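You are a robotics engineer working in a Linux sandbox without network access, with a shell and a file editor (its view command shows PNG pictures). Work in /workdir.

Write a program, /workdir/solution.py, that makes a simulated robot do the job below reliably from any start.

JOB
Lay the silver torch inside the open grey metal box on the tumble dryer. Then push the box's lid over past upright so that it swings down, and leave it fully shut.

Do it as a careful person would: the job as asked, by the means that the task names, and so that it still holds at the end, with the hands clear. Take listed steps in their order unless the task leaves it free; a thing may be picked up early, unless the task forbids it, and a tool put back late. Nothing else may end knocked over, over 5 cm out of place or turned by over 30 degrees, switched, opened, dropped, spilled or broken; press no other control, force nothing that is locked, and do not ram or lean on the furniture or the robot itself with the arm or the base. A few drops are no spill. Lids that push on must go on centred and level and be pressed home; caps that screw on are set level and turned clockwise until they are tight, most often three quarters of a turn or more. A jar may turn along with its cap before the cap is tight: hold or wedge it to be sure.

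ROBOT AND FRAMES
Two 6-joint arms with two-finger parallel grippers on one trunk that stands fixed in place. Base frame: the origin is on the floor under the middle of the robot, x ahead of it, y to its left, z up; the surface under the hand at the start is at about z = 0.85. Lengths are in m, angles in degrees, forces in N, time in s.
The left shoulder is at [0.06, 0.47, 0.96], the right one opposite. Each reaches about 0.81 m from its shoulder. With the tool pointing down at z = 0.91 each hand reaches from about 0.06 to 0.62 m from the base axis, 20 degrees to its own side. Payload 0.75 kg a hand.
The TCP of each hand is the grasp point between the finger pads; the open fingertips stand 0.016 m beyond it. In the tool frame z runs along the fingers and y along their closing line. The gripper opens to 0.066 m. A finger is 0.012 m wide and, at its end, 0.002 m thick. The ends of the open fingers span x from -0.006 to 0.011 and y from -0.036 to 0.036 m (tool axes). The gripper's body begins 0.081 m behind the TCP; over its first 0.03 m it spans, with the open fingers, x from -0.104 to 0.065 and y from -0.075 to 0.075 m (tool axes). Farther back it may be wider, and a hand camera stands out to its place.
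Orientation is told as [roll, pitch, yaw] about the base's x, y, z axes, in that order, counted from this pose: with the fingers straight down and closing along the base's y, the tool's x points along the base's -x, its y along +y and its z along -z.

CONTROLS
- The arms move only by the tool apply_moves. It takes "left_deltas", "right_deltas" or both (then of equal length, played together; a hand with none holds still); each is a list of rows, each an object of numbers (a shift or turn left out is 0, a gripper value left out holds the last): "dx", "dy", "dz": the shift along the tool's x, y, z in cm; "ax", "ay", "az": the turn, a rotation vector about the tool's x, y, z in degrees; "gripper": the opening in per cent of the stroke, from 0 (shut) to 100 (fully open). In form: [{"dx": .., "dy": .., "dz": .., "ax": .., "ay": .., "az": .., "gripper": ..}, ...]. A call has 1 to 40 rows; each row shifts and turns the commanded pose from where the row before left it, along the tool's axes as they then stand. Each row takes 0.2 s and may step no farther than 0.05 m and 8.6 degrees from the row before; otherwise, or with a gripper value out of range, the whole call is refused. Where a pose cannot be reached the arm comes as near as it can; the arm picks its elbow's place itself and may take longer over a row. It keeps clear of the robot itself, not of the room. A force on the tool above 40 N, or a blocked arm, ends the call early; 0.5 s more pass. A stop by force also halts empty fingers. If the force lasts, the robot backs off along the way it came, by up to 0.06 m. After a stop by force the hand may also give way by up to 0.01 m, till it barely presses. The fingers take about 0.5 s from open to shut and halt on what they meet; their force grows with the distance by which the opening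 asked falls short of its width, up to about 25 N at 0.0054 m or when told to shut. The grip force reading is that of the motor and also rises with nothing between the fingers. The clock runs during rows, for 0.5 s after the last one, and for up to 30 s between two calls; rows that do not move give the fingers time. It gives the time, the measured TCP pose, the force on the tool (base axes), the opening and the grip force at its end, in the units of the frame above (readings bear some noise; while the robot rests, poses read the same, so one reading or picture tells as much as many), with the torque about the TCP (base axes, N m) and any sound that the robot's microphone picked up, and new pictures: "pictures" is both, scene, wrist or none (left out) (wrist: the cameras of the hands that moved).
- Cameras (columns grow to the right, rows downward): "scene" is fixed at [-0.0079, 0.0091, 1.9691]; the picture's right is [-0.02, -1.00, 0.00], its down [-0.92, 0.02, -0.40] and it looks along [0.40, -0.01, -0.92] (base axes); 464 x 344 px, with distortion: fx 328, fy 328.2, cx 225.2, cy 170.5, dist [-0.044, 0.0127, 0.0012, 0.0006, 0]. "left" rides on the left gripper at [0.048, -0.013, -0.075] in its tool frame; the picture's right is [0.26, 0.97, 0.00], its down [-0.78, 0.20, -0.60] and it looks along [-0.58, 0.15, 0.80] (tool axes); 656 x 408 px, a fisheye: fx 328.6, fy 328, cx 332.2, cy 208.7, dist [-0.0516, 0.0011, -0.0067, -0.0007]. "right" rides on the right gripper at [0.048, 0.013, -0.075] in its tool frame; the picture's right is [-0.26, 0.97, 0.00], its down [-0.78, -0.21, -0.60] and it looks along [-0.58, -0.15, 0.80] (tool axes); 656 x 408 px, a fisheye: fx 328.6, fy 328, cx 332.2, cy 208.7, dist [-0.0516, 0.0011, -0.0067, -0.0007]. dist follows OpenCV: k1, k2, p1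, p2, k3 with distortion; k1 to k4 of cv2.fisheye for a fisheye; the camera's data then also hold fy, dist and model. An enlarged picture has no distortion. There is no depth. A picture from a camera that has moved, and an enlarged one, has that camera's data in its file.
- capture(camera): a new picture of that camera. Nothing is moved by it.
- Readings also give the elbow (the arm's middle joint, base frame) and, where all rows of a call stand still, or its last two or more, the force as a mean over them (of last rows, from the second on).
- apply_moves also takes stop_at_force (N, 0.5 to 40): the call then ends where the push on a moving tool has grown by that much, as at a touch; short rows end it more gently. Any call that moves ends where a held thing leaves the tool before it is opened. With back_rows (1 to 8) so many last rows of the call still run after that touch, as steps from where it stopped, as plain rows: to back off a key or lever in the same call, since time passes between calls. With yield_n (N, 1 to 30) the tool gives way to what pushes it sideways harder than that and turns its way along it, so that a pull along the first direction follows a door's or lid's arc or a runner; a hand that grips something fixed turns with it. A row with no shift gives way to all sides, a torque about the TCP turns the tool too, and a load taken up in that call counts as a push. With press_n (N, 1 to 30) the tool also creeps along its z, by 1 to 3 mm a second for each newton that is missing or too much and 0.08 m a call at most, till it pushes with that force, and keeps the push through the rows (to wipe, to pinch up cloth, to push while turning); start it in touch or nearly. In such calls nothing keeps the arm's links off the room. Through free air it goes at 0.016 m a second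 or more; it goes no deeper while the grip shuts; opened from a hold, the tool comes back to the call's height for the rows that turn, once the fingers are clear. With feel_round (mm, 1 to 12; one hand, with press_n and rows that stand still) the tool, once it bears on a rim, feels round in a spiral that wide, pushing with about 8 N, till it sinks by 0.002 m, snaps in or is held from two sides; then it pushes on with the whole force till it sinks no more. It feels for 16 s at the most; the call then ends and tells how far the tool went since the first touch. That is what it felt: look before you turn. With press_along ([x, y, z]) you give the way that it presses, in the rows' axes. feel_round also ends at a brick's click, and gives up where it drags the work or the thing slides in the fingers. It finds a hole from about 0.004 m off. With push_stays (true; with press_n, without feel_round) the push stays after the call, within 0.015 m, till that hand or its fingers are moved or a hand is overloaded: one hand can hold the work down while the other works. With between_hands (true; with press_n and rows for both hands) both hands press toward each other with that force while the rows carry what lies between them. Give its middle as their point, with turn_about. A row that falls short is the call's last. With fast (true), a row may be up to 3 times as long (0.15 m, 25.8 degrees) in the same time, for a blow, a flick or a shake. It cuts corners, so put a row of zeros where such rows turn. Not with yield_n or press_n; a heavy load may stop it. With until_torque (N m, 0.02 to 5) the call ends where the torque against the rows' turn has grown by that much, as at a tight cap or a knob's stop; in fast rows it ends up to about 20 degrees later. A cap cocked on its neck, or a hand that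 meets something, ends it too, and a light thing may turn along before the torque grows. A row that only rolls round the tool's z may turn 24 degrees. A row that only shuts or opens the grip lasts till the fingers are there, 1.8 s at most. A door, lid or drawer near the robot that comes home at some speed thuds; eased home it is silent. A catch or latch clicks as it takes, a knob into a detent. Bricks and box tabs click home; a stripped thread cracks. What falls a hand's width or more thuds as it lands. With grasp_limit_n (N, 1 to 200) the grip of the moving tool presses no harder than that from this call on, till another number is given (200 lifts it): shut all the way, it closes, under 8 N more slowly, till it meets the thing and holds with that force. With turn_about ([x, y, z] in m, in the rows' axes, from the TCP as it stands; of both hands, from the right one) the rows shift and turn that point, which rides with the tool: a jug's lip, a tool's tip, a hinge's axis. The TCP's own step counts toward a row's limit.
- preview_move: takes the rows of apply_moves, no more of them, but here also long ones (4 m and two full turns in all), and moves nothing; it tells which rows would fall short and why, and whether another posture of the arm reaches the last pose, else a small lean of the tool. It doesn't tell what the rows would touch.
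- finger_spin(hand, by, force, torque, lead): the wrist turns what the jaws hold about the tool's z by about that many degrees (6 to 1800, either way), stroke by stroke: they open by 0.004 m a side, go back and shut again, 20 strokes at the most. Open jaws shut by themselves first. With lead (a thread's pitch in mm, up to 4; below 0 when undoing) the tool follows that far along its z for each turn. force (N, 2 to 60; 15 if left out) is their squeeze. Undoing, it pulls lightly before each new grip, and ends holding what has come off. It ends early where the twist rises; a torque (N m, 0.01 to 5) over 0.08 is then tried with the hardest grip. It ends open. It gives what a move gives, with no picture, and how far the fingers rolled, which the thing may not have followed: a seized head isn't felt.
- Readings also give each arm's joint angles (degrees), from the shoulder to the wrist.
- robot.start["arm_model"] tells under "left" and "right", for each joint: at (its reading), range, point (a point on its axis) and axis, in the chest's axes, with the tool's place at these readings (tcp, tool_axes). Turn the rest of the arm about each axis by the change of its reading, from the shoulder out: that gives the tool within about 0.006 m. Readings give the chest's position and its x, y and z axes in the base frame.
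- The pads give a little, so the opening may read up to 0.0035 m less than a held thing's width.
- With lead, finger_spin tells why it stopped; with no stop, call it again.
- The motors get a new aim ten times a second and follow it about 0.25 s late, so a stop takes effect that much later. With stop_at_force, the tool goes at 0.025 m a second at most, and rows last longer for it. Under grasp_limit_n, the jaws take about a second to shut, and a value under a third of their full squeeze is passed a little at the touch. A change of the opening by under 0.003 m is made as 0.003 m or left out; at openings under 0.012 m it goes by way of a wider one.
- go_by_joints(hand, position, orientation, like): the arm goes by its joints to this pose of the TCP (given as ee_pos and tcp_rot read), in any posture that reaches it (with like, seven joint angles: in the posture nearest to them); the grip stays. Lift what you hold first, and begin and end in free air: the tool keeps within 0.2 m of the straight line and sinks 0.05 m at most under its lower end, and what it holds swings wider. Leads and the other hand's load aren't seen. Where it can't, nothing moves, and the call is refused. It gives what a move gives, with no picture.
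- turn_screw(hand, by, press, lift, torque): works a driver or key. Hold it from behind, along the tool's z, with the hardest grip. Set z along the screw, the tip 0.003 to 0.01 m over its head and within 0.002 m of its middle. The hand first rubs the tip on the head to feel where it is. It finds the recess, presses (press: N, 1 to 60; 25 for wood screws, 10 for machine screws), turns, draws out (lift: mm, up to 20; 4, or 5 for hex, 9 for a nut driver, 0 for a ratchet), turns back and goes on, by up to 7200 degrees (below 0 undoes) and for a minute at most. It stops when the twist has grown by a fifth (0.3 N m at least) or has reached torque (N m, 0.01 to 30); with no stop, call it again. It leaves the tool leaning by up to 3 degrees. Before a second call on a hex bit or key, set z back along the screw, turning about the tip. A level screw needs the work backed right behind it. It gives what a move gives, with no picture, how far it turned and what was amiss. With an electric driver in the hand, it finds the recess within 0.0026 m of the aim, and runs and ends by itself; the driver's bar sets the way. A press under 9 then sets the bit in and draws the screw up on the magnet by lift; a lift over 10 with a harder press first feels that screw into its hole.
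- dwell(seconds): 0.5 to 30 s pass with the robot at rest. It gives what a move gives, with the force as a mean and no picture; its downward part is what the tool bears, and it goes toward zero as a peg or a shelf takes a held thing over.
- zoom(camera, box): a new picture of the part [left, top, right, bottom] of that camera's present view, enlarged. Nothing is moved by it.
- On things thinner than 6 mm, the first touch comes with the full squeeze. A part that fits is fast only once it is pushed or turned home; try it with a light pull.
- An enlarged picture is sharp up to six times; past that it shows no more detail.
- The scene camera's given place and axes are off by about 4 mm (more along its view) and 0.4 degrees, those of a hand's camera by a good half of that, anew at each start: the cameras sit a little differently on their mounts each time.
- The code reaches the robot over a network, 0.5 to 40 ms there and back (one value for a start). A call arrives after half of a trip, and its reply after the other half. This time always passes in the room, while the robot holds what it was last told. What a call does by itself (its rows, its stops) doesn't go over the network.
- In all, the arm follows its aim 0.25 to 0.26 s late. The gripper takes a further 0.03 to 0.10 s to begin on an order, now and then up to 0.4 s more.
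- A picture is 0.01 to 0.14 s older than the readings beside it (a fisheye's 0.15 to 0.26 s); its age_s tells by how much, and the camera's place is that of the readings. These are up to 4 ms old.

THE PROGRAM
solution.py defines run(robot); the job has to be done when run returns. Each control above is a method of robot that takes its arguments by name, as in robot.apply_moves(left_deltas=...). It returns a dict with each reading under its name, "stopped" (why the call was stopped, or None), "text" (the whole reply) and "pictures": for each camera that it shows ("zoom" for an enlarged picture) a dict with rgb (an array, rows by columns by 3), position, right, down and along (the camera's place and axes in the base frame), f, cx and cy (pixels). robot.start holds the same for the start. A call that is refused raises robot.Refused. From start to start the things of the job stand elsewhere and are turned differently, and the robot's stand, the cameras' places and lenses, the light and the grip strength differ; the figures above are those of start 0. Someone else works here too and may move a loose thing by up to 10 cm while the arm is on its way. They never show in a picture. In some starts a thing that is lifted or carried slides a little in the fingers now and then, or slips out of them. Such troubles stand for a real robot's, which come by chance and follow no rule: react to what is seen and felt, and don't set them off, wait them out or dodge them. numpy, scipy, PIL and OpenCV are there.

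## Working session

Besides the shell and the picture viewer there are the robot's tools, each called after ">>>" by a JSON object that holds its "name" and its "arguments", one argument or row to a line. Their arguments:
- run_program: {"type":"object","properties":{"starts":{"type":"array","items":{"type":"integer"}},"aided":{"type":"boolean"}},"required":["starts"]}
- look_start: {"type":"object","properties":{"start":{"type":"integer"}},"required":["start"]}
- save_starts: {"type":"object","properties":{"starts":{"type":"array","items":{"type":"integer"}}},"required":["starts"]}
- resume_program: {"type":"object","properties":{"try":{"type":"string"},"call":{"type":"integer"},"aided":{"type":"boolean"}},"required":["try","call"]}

Start 0 reads:
time: 0.0
left_ee_pos: [0.3001, 0.4701, 1.1578]
left_tcp_rot: [0.1, 0.4, 0.1]
left_force: [0.5, 0.3, 0.1]
left_ft_torque: [0.0, 0.01, 0.01]
left_grip_width: 0.066
left_finger_force: 0.0
left_joint angles: [0.1, -19.3, 0.0, 90.8, -0.1, 108.9, 0.1]
left_elbow: [0.017, 0.4698, 1.263]
right_ee_pos: [0.3004, -0.4704, 1.1584]
right_tcp_rot: [-0.1, 0.4, 0.2]
right_force: [0.1, -0.8, -0.2]
right_ft_torque: [0.01, -0.04, 0.01]
right_grip_width: 0.066
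right_finger_force: 0.1
right_joint angles: [0.0, -19.2, 0.0, 90.7, -0.1, 108.9, -0.2]
right_elbow: [0.0169, -0.4701, 1.2631]
chest position: [-0.0001, -0.0, 0.96]
chest axes: [[1.0, 0.0, 0.0], [0.0, 1.0, 0.0], [0.0, 0.0, 1.0]]
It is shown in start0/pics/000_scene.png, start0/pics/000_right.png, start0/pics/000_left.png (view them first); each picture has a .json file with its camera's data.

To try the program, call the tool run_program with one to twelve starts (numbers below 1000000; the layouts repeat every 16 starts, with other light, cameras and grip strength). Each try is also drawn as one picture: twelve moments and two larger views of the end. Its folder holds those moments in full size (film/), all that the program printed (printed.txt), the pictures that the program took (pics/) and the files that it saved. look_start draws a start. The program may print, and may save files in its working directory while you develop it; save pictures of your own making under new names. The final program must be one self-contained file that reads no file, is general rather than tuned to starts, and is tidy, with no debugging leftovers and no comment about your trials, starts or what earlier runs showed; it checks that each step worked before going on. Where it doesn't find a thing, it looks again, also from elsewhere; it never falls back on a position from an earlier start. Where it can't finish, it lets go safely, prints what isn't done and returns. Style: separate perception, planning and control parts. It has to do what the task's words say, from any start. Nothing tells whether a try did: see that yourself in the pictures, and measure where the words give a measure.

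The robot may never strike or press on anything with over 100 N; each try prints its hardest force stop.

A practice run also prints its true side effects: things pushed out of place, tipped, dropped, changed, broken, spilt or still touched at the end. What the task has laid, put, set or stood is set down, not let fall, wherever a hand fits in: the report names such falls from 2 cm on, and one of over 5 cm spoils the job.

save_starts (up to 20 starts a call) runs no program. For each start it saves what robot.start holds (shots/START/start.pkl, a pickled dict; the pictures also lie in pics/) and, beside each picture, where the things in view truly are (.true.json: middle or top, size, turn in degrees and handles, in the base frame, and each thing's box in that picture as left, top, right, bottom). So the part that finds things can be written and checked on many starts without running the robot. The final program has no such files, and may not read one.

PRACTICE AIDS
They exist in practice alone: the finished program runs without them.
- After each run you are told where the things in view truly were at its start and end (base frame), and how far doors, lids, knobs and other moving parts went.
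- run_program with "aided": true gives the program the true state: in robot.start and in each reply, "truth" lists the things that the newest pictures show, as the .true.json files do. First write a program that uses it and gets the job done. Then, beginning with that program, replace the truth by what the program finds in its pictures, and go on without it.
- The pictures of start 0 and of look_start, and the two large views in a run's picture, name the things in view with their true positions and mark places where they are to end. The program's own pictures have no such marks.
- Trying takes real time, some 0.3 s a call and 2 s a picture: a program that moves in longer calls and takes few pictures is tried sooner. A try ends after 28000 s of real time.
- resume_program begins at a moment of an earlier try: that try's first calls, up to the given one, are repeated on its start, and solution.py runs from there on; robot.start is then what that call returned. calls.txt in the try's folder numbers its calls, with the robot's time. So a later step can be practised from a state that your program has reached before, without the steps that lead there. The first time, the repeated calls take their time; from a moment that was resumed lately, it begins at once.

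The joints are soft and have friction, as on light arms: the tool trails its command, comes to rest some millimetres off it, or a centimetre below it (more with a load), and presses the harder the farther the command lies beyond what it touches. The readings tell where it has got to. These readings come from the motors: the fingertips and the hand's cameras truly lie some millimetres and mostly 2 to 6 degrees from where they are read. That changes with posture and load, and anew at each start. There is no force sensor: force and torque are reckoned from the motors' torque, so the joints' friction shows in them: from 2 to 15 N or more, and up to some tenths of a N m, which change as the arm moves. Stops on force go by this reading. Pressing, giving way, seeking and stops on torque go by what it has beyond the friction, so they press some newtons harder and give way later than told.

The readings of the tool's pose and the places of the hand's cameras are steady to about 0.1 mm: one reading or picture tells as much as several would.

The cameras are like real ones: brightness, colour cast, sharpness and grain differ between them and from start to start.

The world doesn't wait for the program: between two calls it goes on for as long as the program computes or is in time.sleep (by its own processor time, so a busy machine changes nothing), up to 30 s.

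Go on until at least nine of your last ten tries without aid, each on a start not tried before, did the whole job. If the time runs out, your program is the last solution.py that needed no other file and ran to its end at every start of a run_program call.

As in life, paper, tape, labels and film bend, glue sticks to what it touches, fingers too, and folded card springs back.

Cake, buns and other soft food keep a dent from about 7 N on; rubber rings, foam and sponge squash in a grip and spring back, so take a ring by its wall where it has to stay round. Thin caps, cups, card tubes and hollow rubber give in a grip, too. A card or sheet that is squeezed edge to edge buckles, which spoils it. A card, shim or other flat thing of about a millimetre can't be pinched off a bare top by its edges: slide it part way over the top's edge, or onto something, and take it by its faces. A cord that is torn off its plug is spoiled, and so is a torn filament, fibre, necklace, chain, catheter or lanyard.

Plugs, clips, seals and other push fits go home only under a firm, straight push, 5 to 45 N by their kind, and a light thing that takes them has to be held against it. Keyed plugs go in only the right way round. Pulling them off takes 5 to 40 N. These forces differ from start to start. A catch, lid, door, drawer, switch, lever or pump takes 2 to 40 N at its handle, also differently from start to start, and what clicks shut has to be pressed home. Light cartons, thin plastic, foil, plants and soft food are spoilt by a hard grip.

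```bash
cd /workdir; ls -laR . | head -50; cat start0/pics/*.json; nproc; python -V; python -c "import cv2, scipy, numpy; print(cv2.__version__, scipy.__version__, numpy.__version__)"; pip list 2>/dev/null
```

```text
.:
total 16
drwxr-xr-x  4 agent agent 4096 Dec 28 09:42 .
drwxr-xr-x 22 root  root  4096 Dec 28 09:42 ..
drwxr-xr-x  2 agent agent 4096 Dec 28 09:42 pics
drwxr-xr-x  3 agent agent 4096 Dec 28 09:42 start0

./pics:
total 8
drwxr-xr-x 2 agent agent 4096 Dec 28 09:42 .
drwxr-xr-x 4 agent agent 4096 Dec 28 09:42 ..

./start0:
total 12
drwxr-xr-x 3 agent agent 4096 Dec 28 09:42 .
drwxr-xr-x 4 agent agent 4096 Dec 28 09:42 ..
drwxr-xr-x 2 agent agent 4096 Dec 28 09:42 pics

./start0/pics:
total 988
drwxr-xr-x 2 agent agent   4096 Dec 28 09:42 .
drwxr-xr-x 3 agent agent   4096 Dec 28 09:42 ..
-rw-r--r-- 1 agent agent    276 Jan  1  1970 000_left.json
-rw-r--r-- 1 agent agent 340605 Jan  1  1970 000_left.png
-rw-r--r-- 1 agent agent    275 Jan  1  1970 000_right.json
-rw-r--r-- 1 agent agent 425726 Jan  1  1970 000_right.png
-rw-r--r-- 1 agent agent    277 Jan  1  1970 000_scene.json
-rw-r--r-- 1 agent agent 217211 Jan  1  1970 000_scene.png
{"position": [0.2538, 0.4564, 1.2324], "right": [-0.2579, 0.9662, 0.0036], "down": [0.7795, 0.2058, 0.5916], "along": [0.5708, 0.1554, -0.8063], "f": 328.6, "cx": 332.2, "cy": 208.7, "fy": 328.0, "dist": [-0.0516, 0.0011, -0.0067, -0.0007], "model": "fisheye", "age_s": 0.183}{"position": [0.2534, -0.4582, 1.234], "right": [0.2524, 0.9676, -0.0042], "down": [0.7805, -0.201, 0.592], "along": [0.572, -0.1528, -0.8059], "f": 328.6, "cx": 332.2, "cy": 208.7, "fy": 328.0, "dist": [-0.0516, 0.0011, -0.0067, -0.0007], "model": "fisheye", "age_s": 0.178}{"position": [-0.0079, 0.0091, 1.9691], "right": [-0.0166, -0.9999, 0.0], "down": [-0.9182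, 0.0153, -0.3959], "along": [0.3958, -0.0066, -0.9183], "f": 328.0, "cx": 225.2, "cy": 170.5, "fy": 328.2, "dist": [-0.044, 0.0127, 0.0012, 0.0006, 0], "model": "radial", "age_s": 0.111}2
Python 3.13.15
4.12.0 1.16.1 2.3.5
```

View /workdir/start0/pics/000_scene.png

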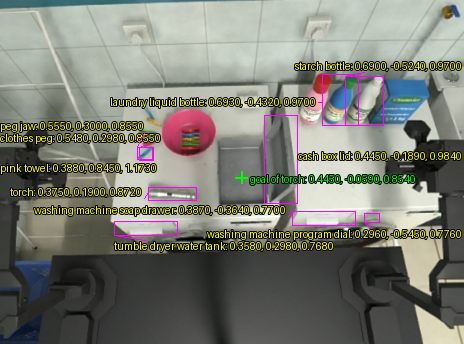

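View /workdir/start0/pics/000_right.png

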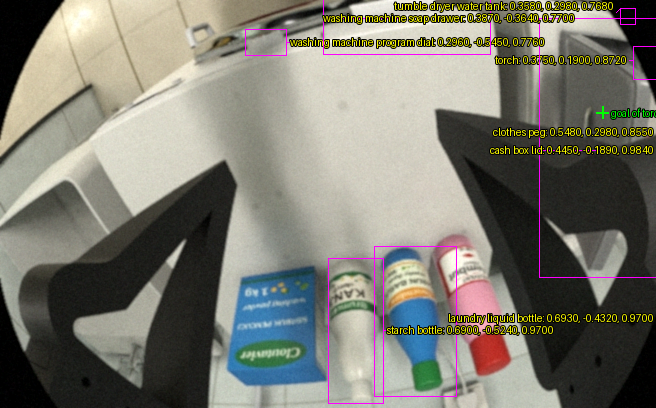

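View /workdir/start0/pics/000_left.png

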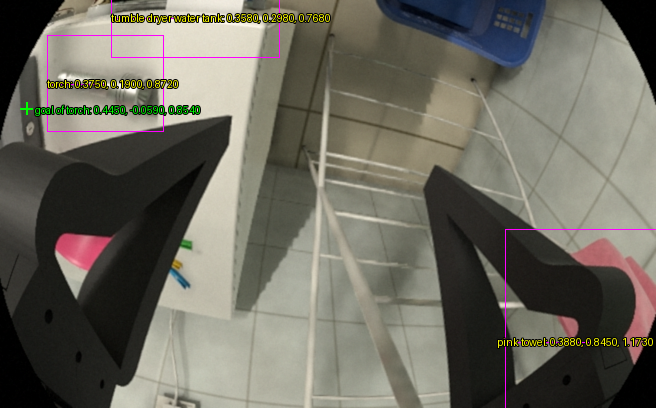

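>>> {"name": "save_starts", "arguments": {
  "starts": [0,1,2,3,4,5,6,7,8,9,10,11,12,13,14,15]
}}

```text
shots/0: start.pkl, pics/000_scene.true.json, pics/000_right.true.json, pics/000_left.true.json
shots/1: start.pkl, pics/000_scene.true.json, pics/000_right.true.json, pics/000_left.true.json
shots/2: start.pkl, pics/000_scene.true.json, pics/000_right.true.json, pics/000_left.true.json
shots/3: start.pkl, pics/000_scene.true.json, pics/000_right.true.json, pics/000_left.true.json
shots/4: start.pkl, pics/000_scene.true.json, pics/000_right.true.json, pics/000_left.true.json
shots/5: start.pkl, pics/000_scene.true.json, pics/000_right.true.json, pics/000_left.true.json
shots/6: start.pkl, pics/000_scene.true.json, pics/000_right.true.json, pics/000_left.true.json
shots/7: start.pkl, pics/000_scene.true.json, pics/000_right.true.json, pics/000_left.true.json
shots/8: start.pkl, pics/000_scene.true.json, pics/000_right.true.json, pics/000_left.true.json
shots/9: start.pkl, pics/000_scene.true.json, pics/000_right.true.json, pics/000_left.true.json
shots/10: start.pkl, pics/000_scene.true.json, pics/000_right.true.json, pics/000_left.true.json
shots/11: start.pkl, pics/000_scene.true.json, pics/000_right.true.json, pics/000_left.true.json
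shots/12: start.pkl, pics/000_scene.true.json, pics/000_right.true.json, pics/000_left.true.json
shots/13: start.pkl, pics/000_scene.true.json, pics/000_right.true.json, pics/000_left.true.json
shots/14: start.pkl, pics/000_scene.true.json, pics/000_right.true.json, pics/000_left.true.json
shots/15: start.pkl, pics/000_scene.true.json, pics/000_right.true.json, pics/000_left.true.json
```

```bash
cd /workdir; ls shots/0 shots/0/pics; cat shots/0/pics/000_scene.true.json; echo; python -c "
import pickle
s=pickle.load(open('shots/0/start.pkl','rb'))
for k,v in s.items():
    if k=='pictures':
        for c,p in v.items(): print(c,{a:(b if a!='rgb' else b.shape) for a,b in p.items()})
    else: print(k,repr(v))
"
python -c "
from PIL import Image
for j in range(4):
    W=Image.new('RGB',(928*2,688*2))
    for i in range(4):
        im=Image.open(f'shots/{j*4+i}/pics/000_scene.png').resize((928,688),Image.LANCZOS)
        W.paste(im,((i%2)*928,(i//2)*688))
    W.save(f'/tmp/m{j}.png')
"
```

```text
shots/0:
pics
start.pkl

shots/0/pics:
000_left.json
000_left.png
000_left.true.json
000_right.json
000_right.png
000_right.true.json
000_scene.json
000_scene.png
000_scene.true.json
{"time_s": 0.0, "things": [{"name": "torch", "centre": [0.375, 0.19, 0.872], "size": [0.167, 0.044, 0.044], "yaw": 84.0, "tilt": 0, "foot_top_z": [0.85, 0.894], "handles": [[0.373, 0.167, 0.868]], "box": [148, 187, 196, 200]}, {"name": "cash box", "top": [0.445, -0.059, 0.854], "size": [0.229, 0.147], "yaw": 180.0}, {"name": "cash box lid", "centre": [0.445, -0.189, 0.984], "handles": [[0.445, -0.195, 1.07]], "moves": "turns", "axis": [1.0, 0.0, 0.0], "pivot": [0.445, -0.145, 0.904], "now": 105.0, "shut_open": [0.0, 105.0], "box": [264, 115, 297, 203]}, {"name": "pink towel", "centre": [0.388, 0.845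, 1.173], "corners": [[0.369, 0.721, 1.183], [0.408, 0.708, 1.055], [0.405, 0.971, 1.275], [0.371, 0.975, 1.274]], "top_z": 1.301, "own_corners": [[0.408, 0.708, 1.055], [0.4, 0.962, 1.061], [0.383, 0.972, 1.056], [0.376, 0.723, 1.061]], "lies_open": 0.14, "box": [-16, 161, -9, 179]}, {"name": "washing machine program dial", "centre": [0.296, -0.545, 0.776], "handles": [[0.294, -0.545, 0.776]], "moves": "turns", "axis": [1.0, 0.0, 0.0], "pivot": [0.306, -0.545, 0.776], "now": -0.0, "shut_open": [0.0, 315.0], "box": [364, 213, 379, 222]}, {"name": "washing machine soap drawer", "centre": [0.387, -0.364, 0.77], "handles": [[0.282, -0.36, 0.751]], "moves": "slides", "axis": [-1.0, 0.0, 0.0], "now": 0.0, "shut_open": [0.0, 0.2], "box": [292, 211, 355, 225]}, {"name": "tumble dryer water tank", "centre": [0.358, 0.298, 0.768], "handles": [[0.262, 0.3, 0.751]], "moves": "slides", "axis": [-1.0, 0.0, 0.0], "now": 0.0, "shut_open": [0.0, 0.2], "box": [114, 221, 177, 235]}, {"name": "clothes peg", "centre": [0.548, 0.298, 0.855], "size": [0.07, 0.006, 0.01], "yaw": -45.0, "tilt": 2, "foot_top_z": [0.85, 0.86], "box": [139, 147, 153, 160]}, {"name": "peg jaw", "centre": [0.555, 0.3, 0.855], "handles": [[0.536, 0.324, 0.855]], "moves": "turns", "axis": [-0.02, -0.02, 1.0], "pivot": [0.55, 0.3, 0.855], "now": -0.0, "shut_open": [0.0, 14.0], "box": [137, 147, 152, 159]}, {"name": "laundry liquid bottle", "centre": [0.693, -0.432, 0.97], "size": [0.076, 0.078, 0.24], "yaw": -91.0, "tilt": 0, "foot_top_z": [0.85, 1.09], "box": [322, 74, 358, 125]}, {"name": "starch bottle", "centre": [0.69, -0.524, 0.97], "size": [0.076, 0.076, 0.24], "yaw": -77.0, "tilt": 0, "foot_top_z": [0.85, 1.09], "box": [345, 76, 383, 125]}]}
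stopped None
text 'time: 0.0\nleft_ee_pos: [0.3001, 0.4701, 1.1578]\nleft_tcp_rot: [0.1, 0.4, 0.1]\nleft_force: [0.5, 0.3, 0.1]\nleft_ft_torque: [0.0, 0.01, 0.01]\nleft_grip_width: 0.066\nleft_finger_force: 0.0\nleft_joint angles: [0.1, -19.3, 0.0, 90.8, -0.1, 108.9, 0.1]\nleft_elbow: [0.017, 0.4698, 1.263]\nright_ee_pos: [0.3004, -0.4704, 1.1584]\nright_tcp_rot: [-0.1, 0.4, 0.2]\nright_force: [0.1, -0.8, -0.2]\nright_ft_torque: [0.01, -0.04, 0.01]\nright_grip_width: 0.066\nright_finger_force: 0.1\nright_joint angles: [0.0, -19.2, 0.0, 90.7, -0.1, 108.9, -0.2]\nright_elbow: [0.0169, -0.4701, 1.2631]\nchest position: [-0.0001, -0.0, 0.96]\nchest axes: [[1.0, 0.0, 0.0], [0.0, 1.0, 0.0], [0.0, 0.0, 1.0]]'
time 0.0
left_ee_pos [0.3001, 0.4701, 1.1578]
left_tcp_rot [0.1, 0.4, 0.1]
left_force [0.5, 0.3, 0.1]
left_ft_torque [0.0, 0.01, 0.01]
left_grip_width 0.066
left_finger_force 0.0
left_joint angles [0.1, -19.3, 0.0, 90.8, -0.1, 108.9, 0.1]
left_elbow [0.017, 0.4698, 1.263]
right_ee_pos [0.3004, -0.4704, 1.1584]
right_tcp_rot [-0.1, 0.4, 0.2]
right_force [0.1, -0.8, -0.2]
right_ft_torque [0.01, -0.04, 0.01]
right_grip_width 0.066
right_finger_force 0.1
right_joint angles [0.0, -19.2, 0.0, 90.7, -0.1, 108.9, -0.2]
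right_elbow [0.0169, -0.4701, 1.2631]
chest position [-0.0001, -0.0, 0.96]
chest axes [[1.0, 0.0, 0.0], [0.0, 1.0, 0.0], [0.0, 0.0, 1.0]]
scene {'position': array([-0.0079,  0.0091,  1.9691]), 'right': array([-0.0166, -0.9999,  0.    ]), 'down': array([-0.9182,  0.0153, -0.3959]), 'along': array([ 0.3958, -0.0066, -0.9183]), 'f': 328.0, 'cx': 225.2, 'cy': 170.5, 'fy': 328.2, 'dist': array([-0.044 ,  0.0127,  0.0012,  0.0006,  0.    ]), 'model': 'radial', 'age_s': 0.111, 'rgb': (344, 464, 3)}
right {'position': array([ 0.2534, -0.4582,  1.234 ]), 'right': array([ 0.2524,  0.9676, -0.0042]), 'down': array([ 0.7805, -0.201 ,  0.592 ]), 'along': array([ 0.572 , -0.1528, -0.8059]), 'f': 328.6, 'cx': 332.2, 'cy': 208.7, 'fy': 328.0, 'dist': array([-0.0516,  0.0011, -0.0067, -0.0007]), 'model': 'fisheye', 'age_s': 0.178, 'rgb': (408, 656, 3)}
left {'position': array([0.2538, 0.4564, 1.2324]), 'right': array([-0.2579,  0.9662,  0.0036]), 'down': array([0.7795, 0.2058, 0.5916]), 'along': array([ 0.5708,  0.1554, -0.8063]), 'f': 328.6, 'cx': 332.2, 'cy': 208.7, 'fy': 328.0, 'dist': array([-0.0516,  0.0011, -0.0067, -0.0007]), 'model': 'fisheye', 'age_s': 0.183, 'rgb': (408, 656, 3)}
arm_model {'left': {'at': [0.12, -19.26, 0.0, 90.84, -0.12, 108.89, 0.1], 'range': [[-175.0, 175.0], [-104.0, 70.0], [0.0, 0.0], [2.0, 178.0], [-175.0, 175.0], [-105.0, 126.0], [-175.0, 175.0]], 'point': [[0.06, 0.47, -0.048], [0.06, 0.47, 0.0], [0.06, 0.47, 0.0], [0.0173, 0.4701, 0.3029], [0.207, 0.4697, 0.3661], [0.3019, 0.4695, 0.3977], [0.301, 0.4697, 0.2929]], 'axis': [[0.0, 0.0, -1.0], [0.002, 1.0, 0.0], [0.0, 0.0, 0.0], [0.002, 1.0, 0.0], [-0.9488, 0.0019, -0.316], [0.0014, 1.0, 0.002], [0.0081, -0.002, 1.0]], 'slides': [False, False, False, False, False, False, False], 'tcp': [0.3003, 0.4699, 0.1979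], 'tool_axes': [[-1.0, -0.0012, 0.0073], [-0.0011, 1.0, 0.002], [-0.0073, 0.002, -1.0]]}, 'right': {'at': [0.04, -19.23, 0.0, 90.72, -0.14, 108.94, -0.2], 'range': [[-175.0, 175.0], [-104.0, 70.0], [0.0, 0.0], [2.0, 178.0], [-175.0, 175.0], [-105.0, 126.0], [-175.0, 175.0]], 'point': [[0.06, -0.47, -0.0481], [0.06, -0.47, 0.0], [0.06, -0.47, 0.0], [0.0174, -0.47, 0.3029], [0.2071, -0.4699, 0.3664], [0.3019, -0.4698, 0.3981], [0.3011, -0.4701, 0.2934]], 'axis': [[0.0, 0.0, 1.0], [-0.0007, 1.0, 0.0], [0.0, 0.0, 0.0], [-0.0007, 1.0, 0.0], [0.9483, 0.0007, 0.3175], [0.0, 1.0, -0.0023], [-0.0074, -0.0023, -1.0]], 'slides': [False, False, False, False, False, False, False], 'tcp': [0.3005, -0.4703, 0.1984], 'tool_axes': [[-1.0, -0.0026, 0.0066], [-0.0026, 1.0, -0.0023], [-0.0066, -0.0023, -1.0]]}}
```

View /tmp/m0.png

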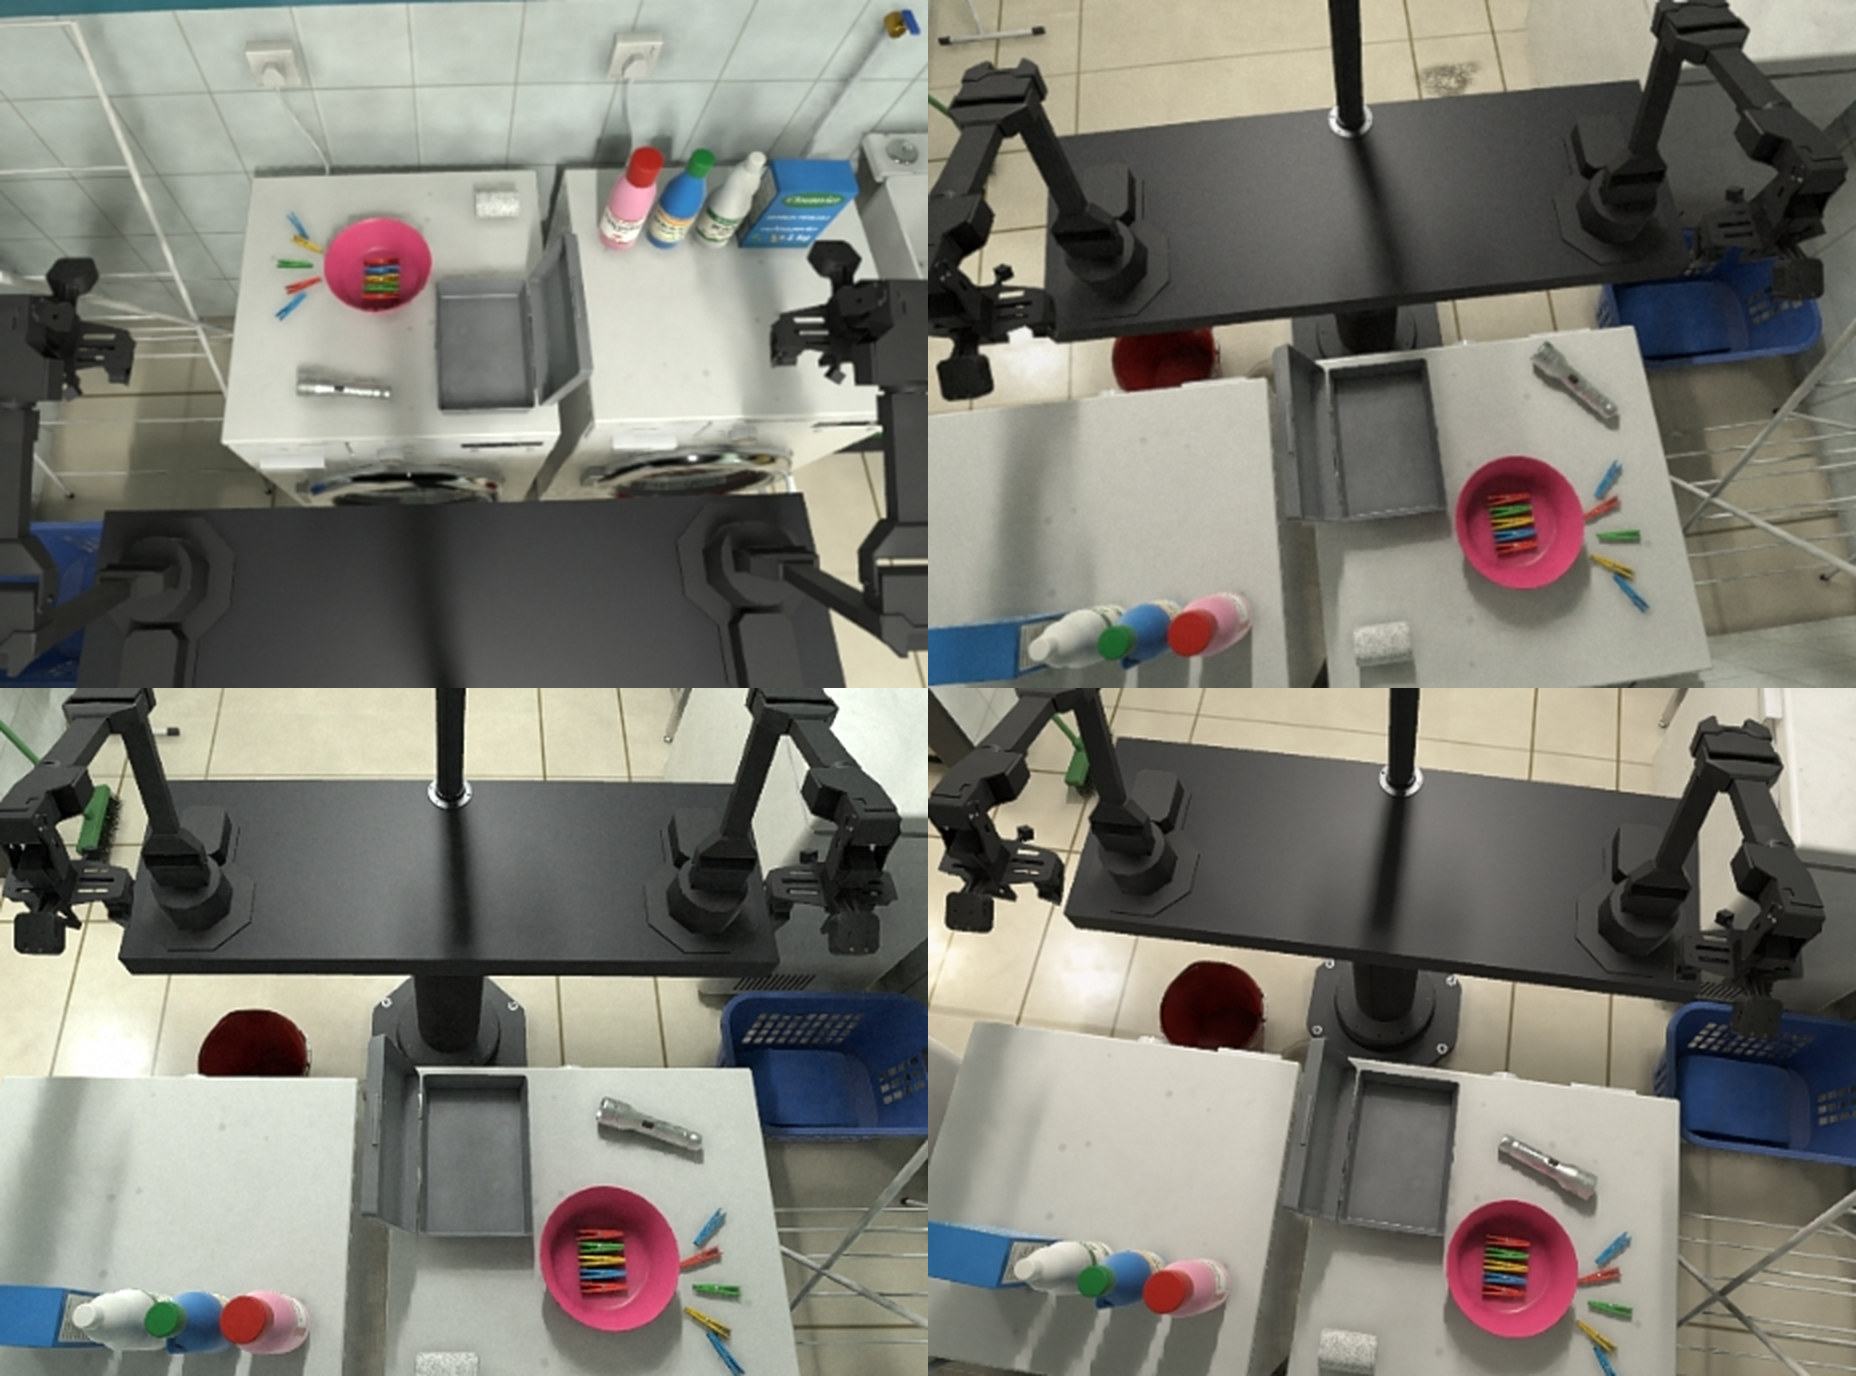

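View /tmp/m1.png

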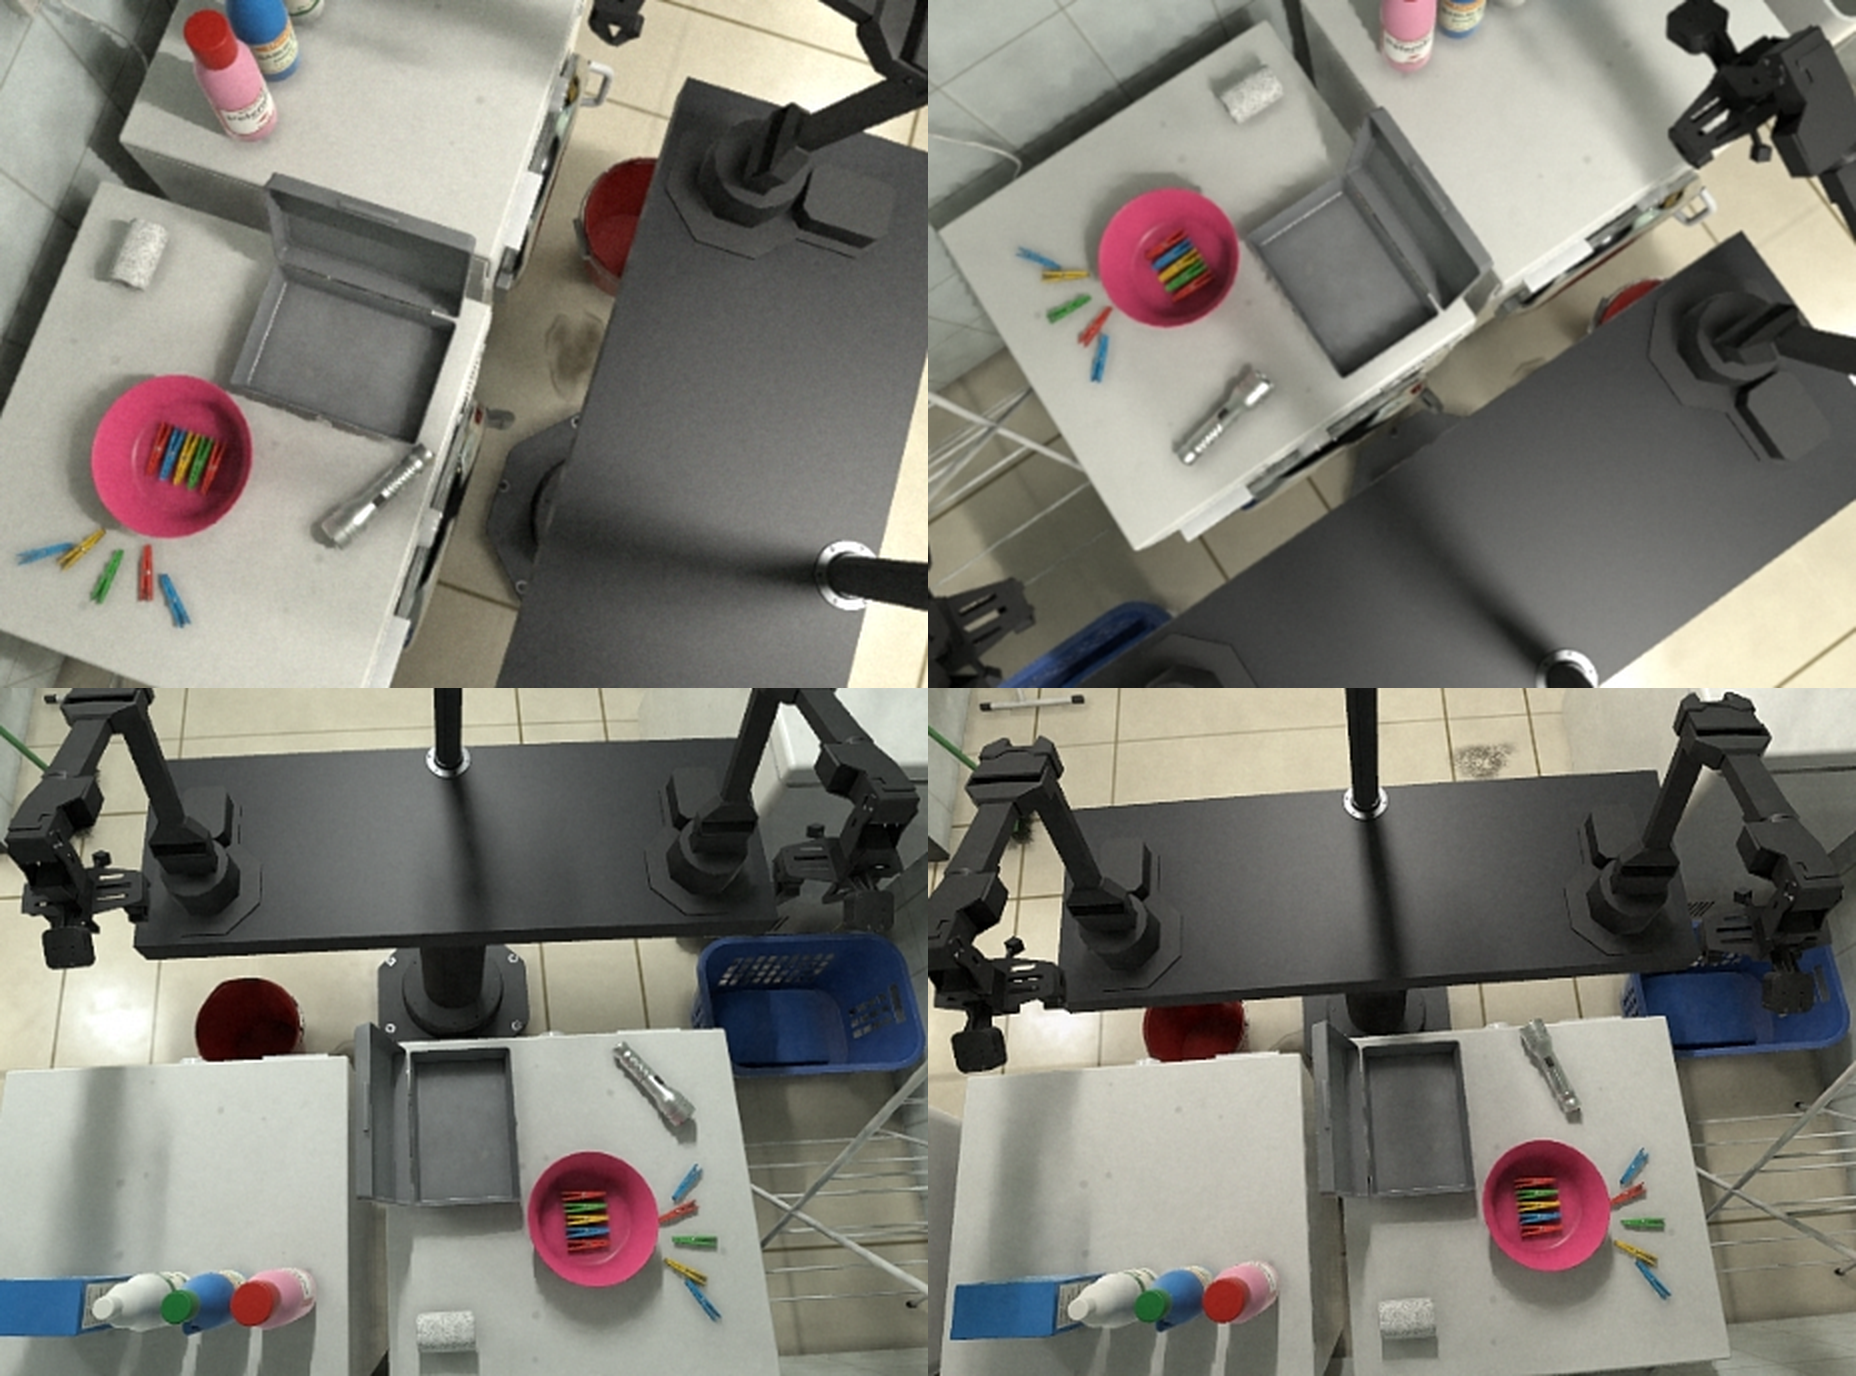

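```bash
cd /workdir; python -c "
import json,pickle,numpy as np
for i in range(16):
    s=pickle.load(open(f'shots/{i}/start.pkl','rb'))
    t=json.load(open(f'shots/{i}/pics/000_scene.true.json'))['things']
    d={x['name']:x for x in t}
    p=s['pictures']['scene']
    print(i,'cam',p['position'],p['along'],p['f'],p['rgb'].shape, s['left_ee_pos'],s['right_ee_pos'],s['chest position'])
    for n in ['torch','cash box','cash box lid']:
        x=d.get(n)
        print('   ',{k:v for k,v in x.items() if k not in('box','moves','name')} if x else None)
"
```

```text
0 cam [-0.0079  0.0091  1.9691] [ 0.3958 -0.0066 -0.9183] 328.0 (344, 464, 3) [0.3001, 0.4701, 1.1578] [0.3004, -0.4704, 1.1584] [-0.0001, -0.0, 0.96]
    {'centre': [0.375, 0.19, 0.872], 'size': [0.167, 0.044, 0.044], 'yaw': 84.0, 'tilt': 0, 'foot_top_z': [0.85, 0.894], 'handles': [[0.373, 0.167, 0.868]]}
    {'top': [0.445, -0.059, 0.854], 'size': [0.229, 0.147], 'yaw': 180.0}
    {'centre': [0.445, -0.189, 0.984], 'handles': [[0.445, -0.195, 1.07]], 'axis': [1.0, 0.0, 0.0], 'pivot': [0.445, -0.145, 0.904], 'now': 105.0, 'shut_open': [0.0, 105.0]}
1 cam [ 0.6209 -0.0458  1.9915] [-0.2988  0.0336 -0.9537] 339.9 (344, 464, 3) [0.3005, 0.4703, 1.1585] [0.3007, -0.4706, 1.1583] [0.0, -0.0001, 0.96]
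    {'centre': [0.383, 0.326, 0.872], 'size': [0.167, 0.044, 0.044], 'yaw': -139.0, 'tilt': 0, 'foot_top_z': [0.85, 0.894], 'handles': [[0.4, 0.342, 0.868]]}
    {'top': [0.445, -0.009, 0.854], 'size': [0.229, 0.147], 'yaw': 180.0}
    {'centre': [0.445, -0.139, 0.984], 'handles': [[0.445, -0.145, 1.07]], 'axis': [1.0, 0.0, 0.0], 'pivot': [0.445, -0.095, 0.904], 'now': 105.0, 'shut_open': [0.0, 105.0]}
2 cam [8.1900e-01 1.7000e-03 1.9865e+00] [-3.932e-01 -1.000e-04 -9.194e-01] 364.6 (344, 464, 3) [0.3004, 0.4699, 1.1583] [0.3009, -0.4701, 1.158] [-0.0002, -0.0, 0.9601]
    {'centre': [0.495, 0.321, 0.872], 'size': [0.167, 0.044, 0.044], 'yaw': -110.0, 'tilt': 0, 'foot_top_z': [0.85, 0.894], 'handles': [[0.502, 0.343, 0.868]]}
    {'top': [0.545, 0.041, 0.854], 'size': [0.229, 0.147], 'yaw': 180.0}
    {'centre': [0.545, -0.089, 0.984], 'handles': [[0.545, -0.095, 1.07]], 'axis': [1.0, 0.0, 0.0], 'pivot': [0.545, -0.045, 0.904], 'now': 105.0, 'shut_open': [0.0, 105.0]}
3 cam [0.7072 0.0812 2.0352] [-0.297  -0.0398 -0.954 ] 354.0 (344, 464, 3) [0.3002, 0.4706, 1.1584] [0.3005, -0.4701, 1.1583] [0.0002, -0.0001, 0.9598]
    {'centre': [0.531, 0.332, 0.872], 'size': [0.167, 0.044, 0.044], 'yaw': 68.0, 'tilt': 0, 'foot_top_z': [0.85, 0.894], 'handles': [[0.523, 0.31, 0.868]]}
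    {'top': [0.545, 0.091, 0.854], 'size': [0.229, 0.147], 'yaw': 180.0}
    {'centre': [0.545, -0.039, 0.984], 'handles': [[0.545, -0.045, 1.07]], 'axis': [1.0, 0.0, 0.0], 'pivot': [0.545, 0.005, 0.904], 'now': 105.0, 'shut_open': [0.0, 105.0]}
4 cam [0.3034 0.0903 2.0332] [ 0.0604 -0.1767 -0.9824] 453.3 (344, 464, 3) [0.3002, 0.4703, 1.158] [0.3008, -0.4704, 1.158] [0.0002, 0.0001, 0.96]
    {'centre': [0.395, 0.092, 0.872], 'size': [0.167, 0.044, 0.044], 'yaw': 60.0, 'tilt': 0, 'foot_top_z': [0.85, 0.894], 'handles': [[0.384, 0.072, 0.868]]}
    {'top': [0.495, -0.059, 0.854], 'size': [0.229, 0.147], 'yaw': 180.0}
    {'centre': [0.495, -0.189, 0.984], 'handles': [[0.495, -0.195, 1.07]], 'axis': [1.0, 0.0, 0.0], 'pivot': [0.495, -0.145, 0.904], 'now': 105.0, 'shut_open': [0.0, 105.0]}
5 cam [0.2293 0.0177 2.0333] [ 0.0927 -0.0627 -0.9937] 405.1 (344, 464, 3) [0.3006, 0.4697, 1.1576] [0.3005, -0.4699, 1.1578] [-0.0001, 0.0002, 0.9599]
    {'centre': [0.373, 0.196, 0.872], 'size': [0.167, 0.044, 0.044], 'yaw': -80.0, 'tilt': 0, 'foot_top_z': [0.85, 0.894], 'handles': [[0.368, 0.219, 0.868]]}
    {'top': [0.445, -0.059, 0.854], 'size': [0.229, 0.147], 'yaw': 180.0}
    {'centre': [0.445, -0.189, 0.984], 'handles': [[0.445, -0.195, 1.07]], 'axis': [1.0, 0.0, 0.0], 'pivot': [0.445, -0.145, 0.904], 'now': 105.0, 'shut_open': [0.0, 105.0]}
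6 cam [ 0.7414 -0.0382  2.0144] [-0.3067  0.0154 -0.9517] 350.6 (344, 464, 3) [0.3007, 0.4707, 1.1582] [0.3005, -0.4703, 1.1585] [0.0001, 0.0, 0.96]
    {'centre': [0.482, 0.311, 0.872], 'size': [0.167, 0.044, 0.044], 'yaw': 36.0, 'tilt': 0, 'foot_top_z': [0.85, 0.894], 'handles': [[0.464, 0.297, 0.868]]}
    {'top': [0.545, -0.009, 0.854], 'size': [0.229, 0.147], 'yaw': 180.0}
    {'centre': [0.545, -0.139, 0.984], 'handles': [[0.545, -0.145, 1.07]], 'axis': [1.0, 0.0, 0.0], 'pivot': [0.545, -0.095, 0.904], 'now': 105.0, 'shut_open': [0.0, 105.0]}
7 cam [ 0.6131 -0.027   1.9941] [-0.292   0.0215 -0.9562] 337.3 (344, 464, 3) [0.3003, 0.4696, 1.1579] [0.3009, -0.4702, 1.1584] [0.0001, 0.0, 0.96]
    {'centre': [0.371, 0.283, 0.872], 'size': [0.167, 0.044, 0.044], 'yaw': -160.0, 'tilt': 0, 'foot_top_z': [0.85, 0.894], 'handles': [[0.393, 0.292, 0.868]]}
    {'top': [0.445, 0.041, 0.854], 'size': [0.229, 0.147], 'yaw': 180.0}
    {'centre': [0.445, -0.089, 0.984], 'handles': [[0.445, -0.095, 1.07]], 'axis': [1.0, 0.0, 0.0], 'pivot': [0.445, -0.045, 0.904], 'now': 105.0, 'shut_open': [0.0, 105.0]}
8 cam [0.6739 0.0243 1.9903] [-0.3198 -0.0164 -0.9473] 343.7 (344, 464, 3) [0.3002, 0.4702, 1.158] [0.3002, -0.4701, 1.1584] [-0.0, -0.0, 0.9601]
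    {'centre': [0.396, 0.131, 0.872], 'size': [0.167, 0.044, 0.044], 'yaw': -129.0, 'tilt': 0, 'foot_top_z': [0.85, 0.894], 'handles': [[0.41, 0.149, 0.868]]}
    {'top': [0.495, -0.059, 0.854], 'size': [0.229, 0.147], 'yaw': 180.0}
    {'centre': [0.495, -0.189, 0.984], 'handles': [[0.495, -0.195, 1.07]], 'axis': [1.0, 0.0, 0.0], 'pivot': [0.495, -0.145, 0.904], 'now': 105.0, 'shut_open': [0.0, 105.0]}
9 cam [0.6282 0.0825 1.985 ] [-0.3487 -0.0692 -0.9347] 343.8 (344, 464, 3) [0.3006, 0.4701, 1.1582] [0.3005, -0.4705, 1.1584] [0.0001, -0.0, 0.9599]
    {'centre': [0.351, 0.249, 0.872], 'size': [0.167, 0.044, 0.044], 'yaw': -87.0, 'tilt': 0, 'foot_top_z': [0.85, 0.894], 'handles': [[0.349, 0.272, 0.868]]}
    {'top': [0.445, -0.059, 0.854], 'size': [0.229, 0.147], 'yaw': 180.0}
    {'centre': [0.445, -0.189, 0.984], 'handles': [[0.445, -0.195, 1.07]], 'axis': [1.0, 0.0, 0.0], 'pivot': [0.445, -0.145, 0.904], 'now': 105.0, 'shut_open': [0.0, 105.0]}
10 cam [0.022  0.1986 1.959 ] [ 0.3829 -0.1389 -0.9133] 401.7 (344, 464, 3) [0.3002, 0.4706, 1.1582] [0.3005, -0.47, 1.1589] [0.0, -0.0001, 0.9601]
    {'centre': [0.354, 0.204, 0.872], 'size': [0.167, 0.044, 0.044], 'yaw': -68.0, 'tilt': 0, 'foot_top_z': [0.85, 0.894], 'handles': [[0.344, 0.225, 0.868]]}
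    {'top': [0.445, -0.059, 0.854], 'size': [0.229, 0.147], 'yaw': 180.0}
    {'centre': [0.445, -0.189, 0.984], 'handles': [[0.445, -0.195, 1.07]], 'axis': [1.0, 0.0, 0.0], 'pivot': [0.445, -0.145, 0.904], 'now': 105.0, 'shut_open': [0.0, 105.0]}
11 cam [0.7268 0.1719 1.9906] [-0.3687 -0.105  -0.9236] 394.8 (344, 464, 3) [0.3003, 0.4699, 1.1576] [0.3005, -0.4701, 1.1583] [-0.0, 0.0001, 0.9598]
    {'centre': [0.469, 0.108, 0.872], 'size': [0.167, 0.044, 0.044], 'yaw': 174.0, 'tilt': 0, 'foot_top_z': [0.85, 0.894], 'handles': [[0.492, 0.106, 0.868]]}
    {'top': [0.545, -0.059, 0.854], 'size': [0.229, 0.147], 'yaw': 180.0}
    {'centre': [0.545, -0.189, 0.984], 'handles': [[0.545, -0.195, 1.07]], 'axis': [1.0, 0.0, 0.0], 'pivot': [0.545, -0.145, 0.904], 'now': 105.0, 'shut_open': [0.0, 105.0]}
12 cam [0.8053 0.1191 2.331 ] [-0.3354 -0.0704 -0.9394] 453.3 (344, 464, 3) [0.2999, 0.4698, 1.1581] [0.3001, -0.4699, 1.1586] [-0.0002, -0.0, 0.96]
    {'centre': [0.454, 0.158, 0.872], 'size': [0.167, 0.044, 0.044], 'yaw': -43.0, 'tilt': 0, 'foot_top_z': [0.85, 0.894], 'handles': [[0.436, 0.173, 0.868]]}
    {'top': [0.495, -0.009, 0.854], 'size': [0.229, 0.147], 'yaw': 180.0}
    {'centre': [0.495, -0.139, 0.984], 'handles': [[0.495, -0.145, 1.07]], 'axis': [1.0, 0.0, 0.0], 'pivot': [0.495, -0.095, 0.904], 'now': 105.0, 'shut_open': [0.0, 105.0]}
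13 cam [ 0.7734 -0.0268  2.3358] [-0.2879  0.0151 -0.9576] 453.3 (344, 464, 3) [0.3004, 0.47, 1.1579] [0.3007, -0.4705, 1.158] [0.0, 0.0001, 0.9601]
    {'centre': [0.407, 0.235, 0.872], 'size': [0.167, 0.044, 0.044], 'yaw': 14.0, 'tilt': 0, 'foot_top_z': [0.849, 0.894], 'handles': [[0.385, 0.229, 0.867]]}
    {'top': [0.495, 0.041, 0.854], 'size': [0.229, 0.147], 'yaw': 180.0}
    {'centre': [0.495, -0.089, 0.984], 'handles': [[0.495, -0.095, 1.07]], 'axis': [1.0, 0.0, 0.0], 'pivot': [0.495, -0.045, 0.904], 'now': 105.0, 'shut_open': [0.0, 105.0]}
14 cam [0.781  0.0762 2.0005] [-0.379  -0.0475 -0.9242] 362.1 (344, 464, 3) [0.3003, 0.4706, 1.1583] [0.3005, -0.47, 1.158] [0.0001, -0.0001, 0.9602]
    {'centre': [0.487, 0.137, 0.872], 'size': [0.167, 0.044, 0.044], 'yaw': 18.0, 'tilt': 0, 'foot_top_z': [0.85, 0.894], 'handles': [[0.465, 0.129, 0.868]]}
    {'top': [0.544, -0.014, 0.854], 'size': [0.229, 0.147], 'yaw': 179.0}
    {'centre': [0.543, -0.144, 0.984], 'handles': [[0.543, -0.151, 1.07]], 'axis': [1.0, -0.01, 0.0], 'pivot': [0.543, -0.1, 0.904], 'now': 105.0, 'shut_open': [0.0, 105.0]}
15 cam [0.6431 0.1333 2.0217] [-0.2726 -0.0629 -0.9601] 397.7 (344, 464, 3) [0.3005, 0.4705, 1.1578] [0.3006, -0.4702, 1.1585] [-0.0, 0.0001, 0.96]
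    {'centre': [0.48, 0.125, 0.872], 'size': [0.167, 0.044, 0.044], 'yaw': 176.0, 'tilt': 0, 'foot_top_z': [0.85, 0.894], 'handles': [[0.503, 0.124, 0.868]]}
    {'top': [0.545, -0.059, 0.854], 'size': [0.229, 0.147], 'yaw': 180.0}
    {'centre': [0.545, -0.189, 0.984], 'handles': [[0.545, -0.195, 1.07]], 'axis': [1.0, 0.0, 0.0], 'pivot': [0.545, -0.145, 0.904], 'now': 105.0, 'shut_open': [0.0, 105.0]}
```

```bash
cd /workdir; mkdir -p dev; cat > dev/common.py <<'E'
import numpy as np, cv2, pickle, json
def project(cam, P):
    P=np.asarray(P,float); d=P-np.asarray(cam['position'])
    x=d@np.asarray(cam['right']); y=d@np.asarray(cam['down']); z=d@np.asarray(cam['along'])
    f=cam['f']; fy=cam.get('fy',f); k=cam.get('dist'); m=cam.get('model')
    if m=='fisheye':
        r=np.hypot(x,y); th=np.arctan2(r,z); t2=th*th
        td=th*(1+t2*(k[0]+t2*(k[1]+t2*(k[2]+t2*k[3])))); s=td/np.maximum(r,1e-9)
        a,b=x*s,y*s
    else:
        a,b=x/z,y/z
        if k is not None and len(k)>=5:
            r2=a*a+b*b; g=1+r2*(k[0]+r2*(k[1]+r2*k[4]))
            a,b=a*g+2*k[2]*a*b+k[3]*(r2+2*a*a), b*g+k[2]*(r2+2*b*b)+2*k[3]*a*b
    return np.stack([cam['cx']+f*a,cam['cy']+fy*b],-1)
def top(cam,z=0.87,x0=0.2,x1=0.9,y0=-0.35,y1=0.55,res=0.002):
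    xs=np.arange(x1,x0,-res); ys=np.arange(y1,y0,-res)
    X,Y=np.meshgrid(xs,ys,indexing='ij')
    uv=project(cam,np.stack([X,Y,np.full_like(X,z)],-1)).astype(np.float32)
    return cv2.remap(cam['rgb'],uv[...,0],uv[...,1],cv2.INTER_CUBIC)
def start(i): return pickle.load(open(f'/workdir/shots/{i}/start.pkl','rb'))
def truth(i,c='scene'): return {x['name']:x for x in json.load(open(f'/workdir/shots/{i}/pics/000_{c}.true.json'))['things']}
def save(p,a): cv2.imwrite(p,a[...,::-1])
def grid(ims,n):
    h=max(i.shape[0] for i in ims); w=max(i.shape[1] for i in ims)
    W=np.zeros((h*((len(ims)+n-1)//n),w*n,3),np.uint8)
    for j,i in enumerate(ims): W[(j//n)*h:(j//n)*h+i.shape[0],(j%n)*w:(j%n)*w+i.shape[1]]=i
    return W
E
cd dev; python -c "
from common import *
save('/tmp/a.png',grid([top(start(i)['pictures']['scene']) for i in range(16)],4))
"
```

```text
(no output)
```

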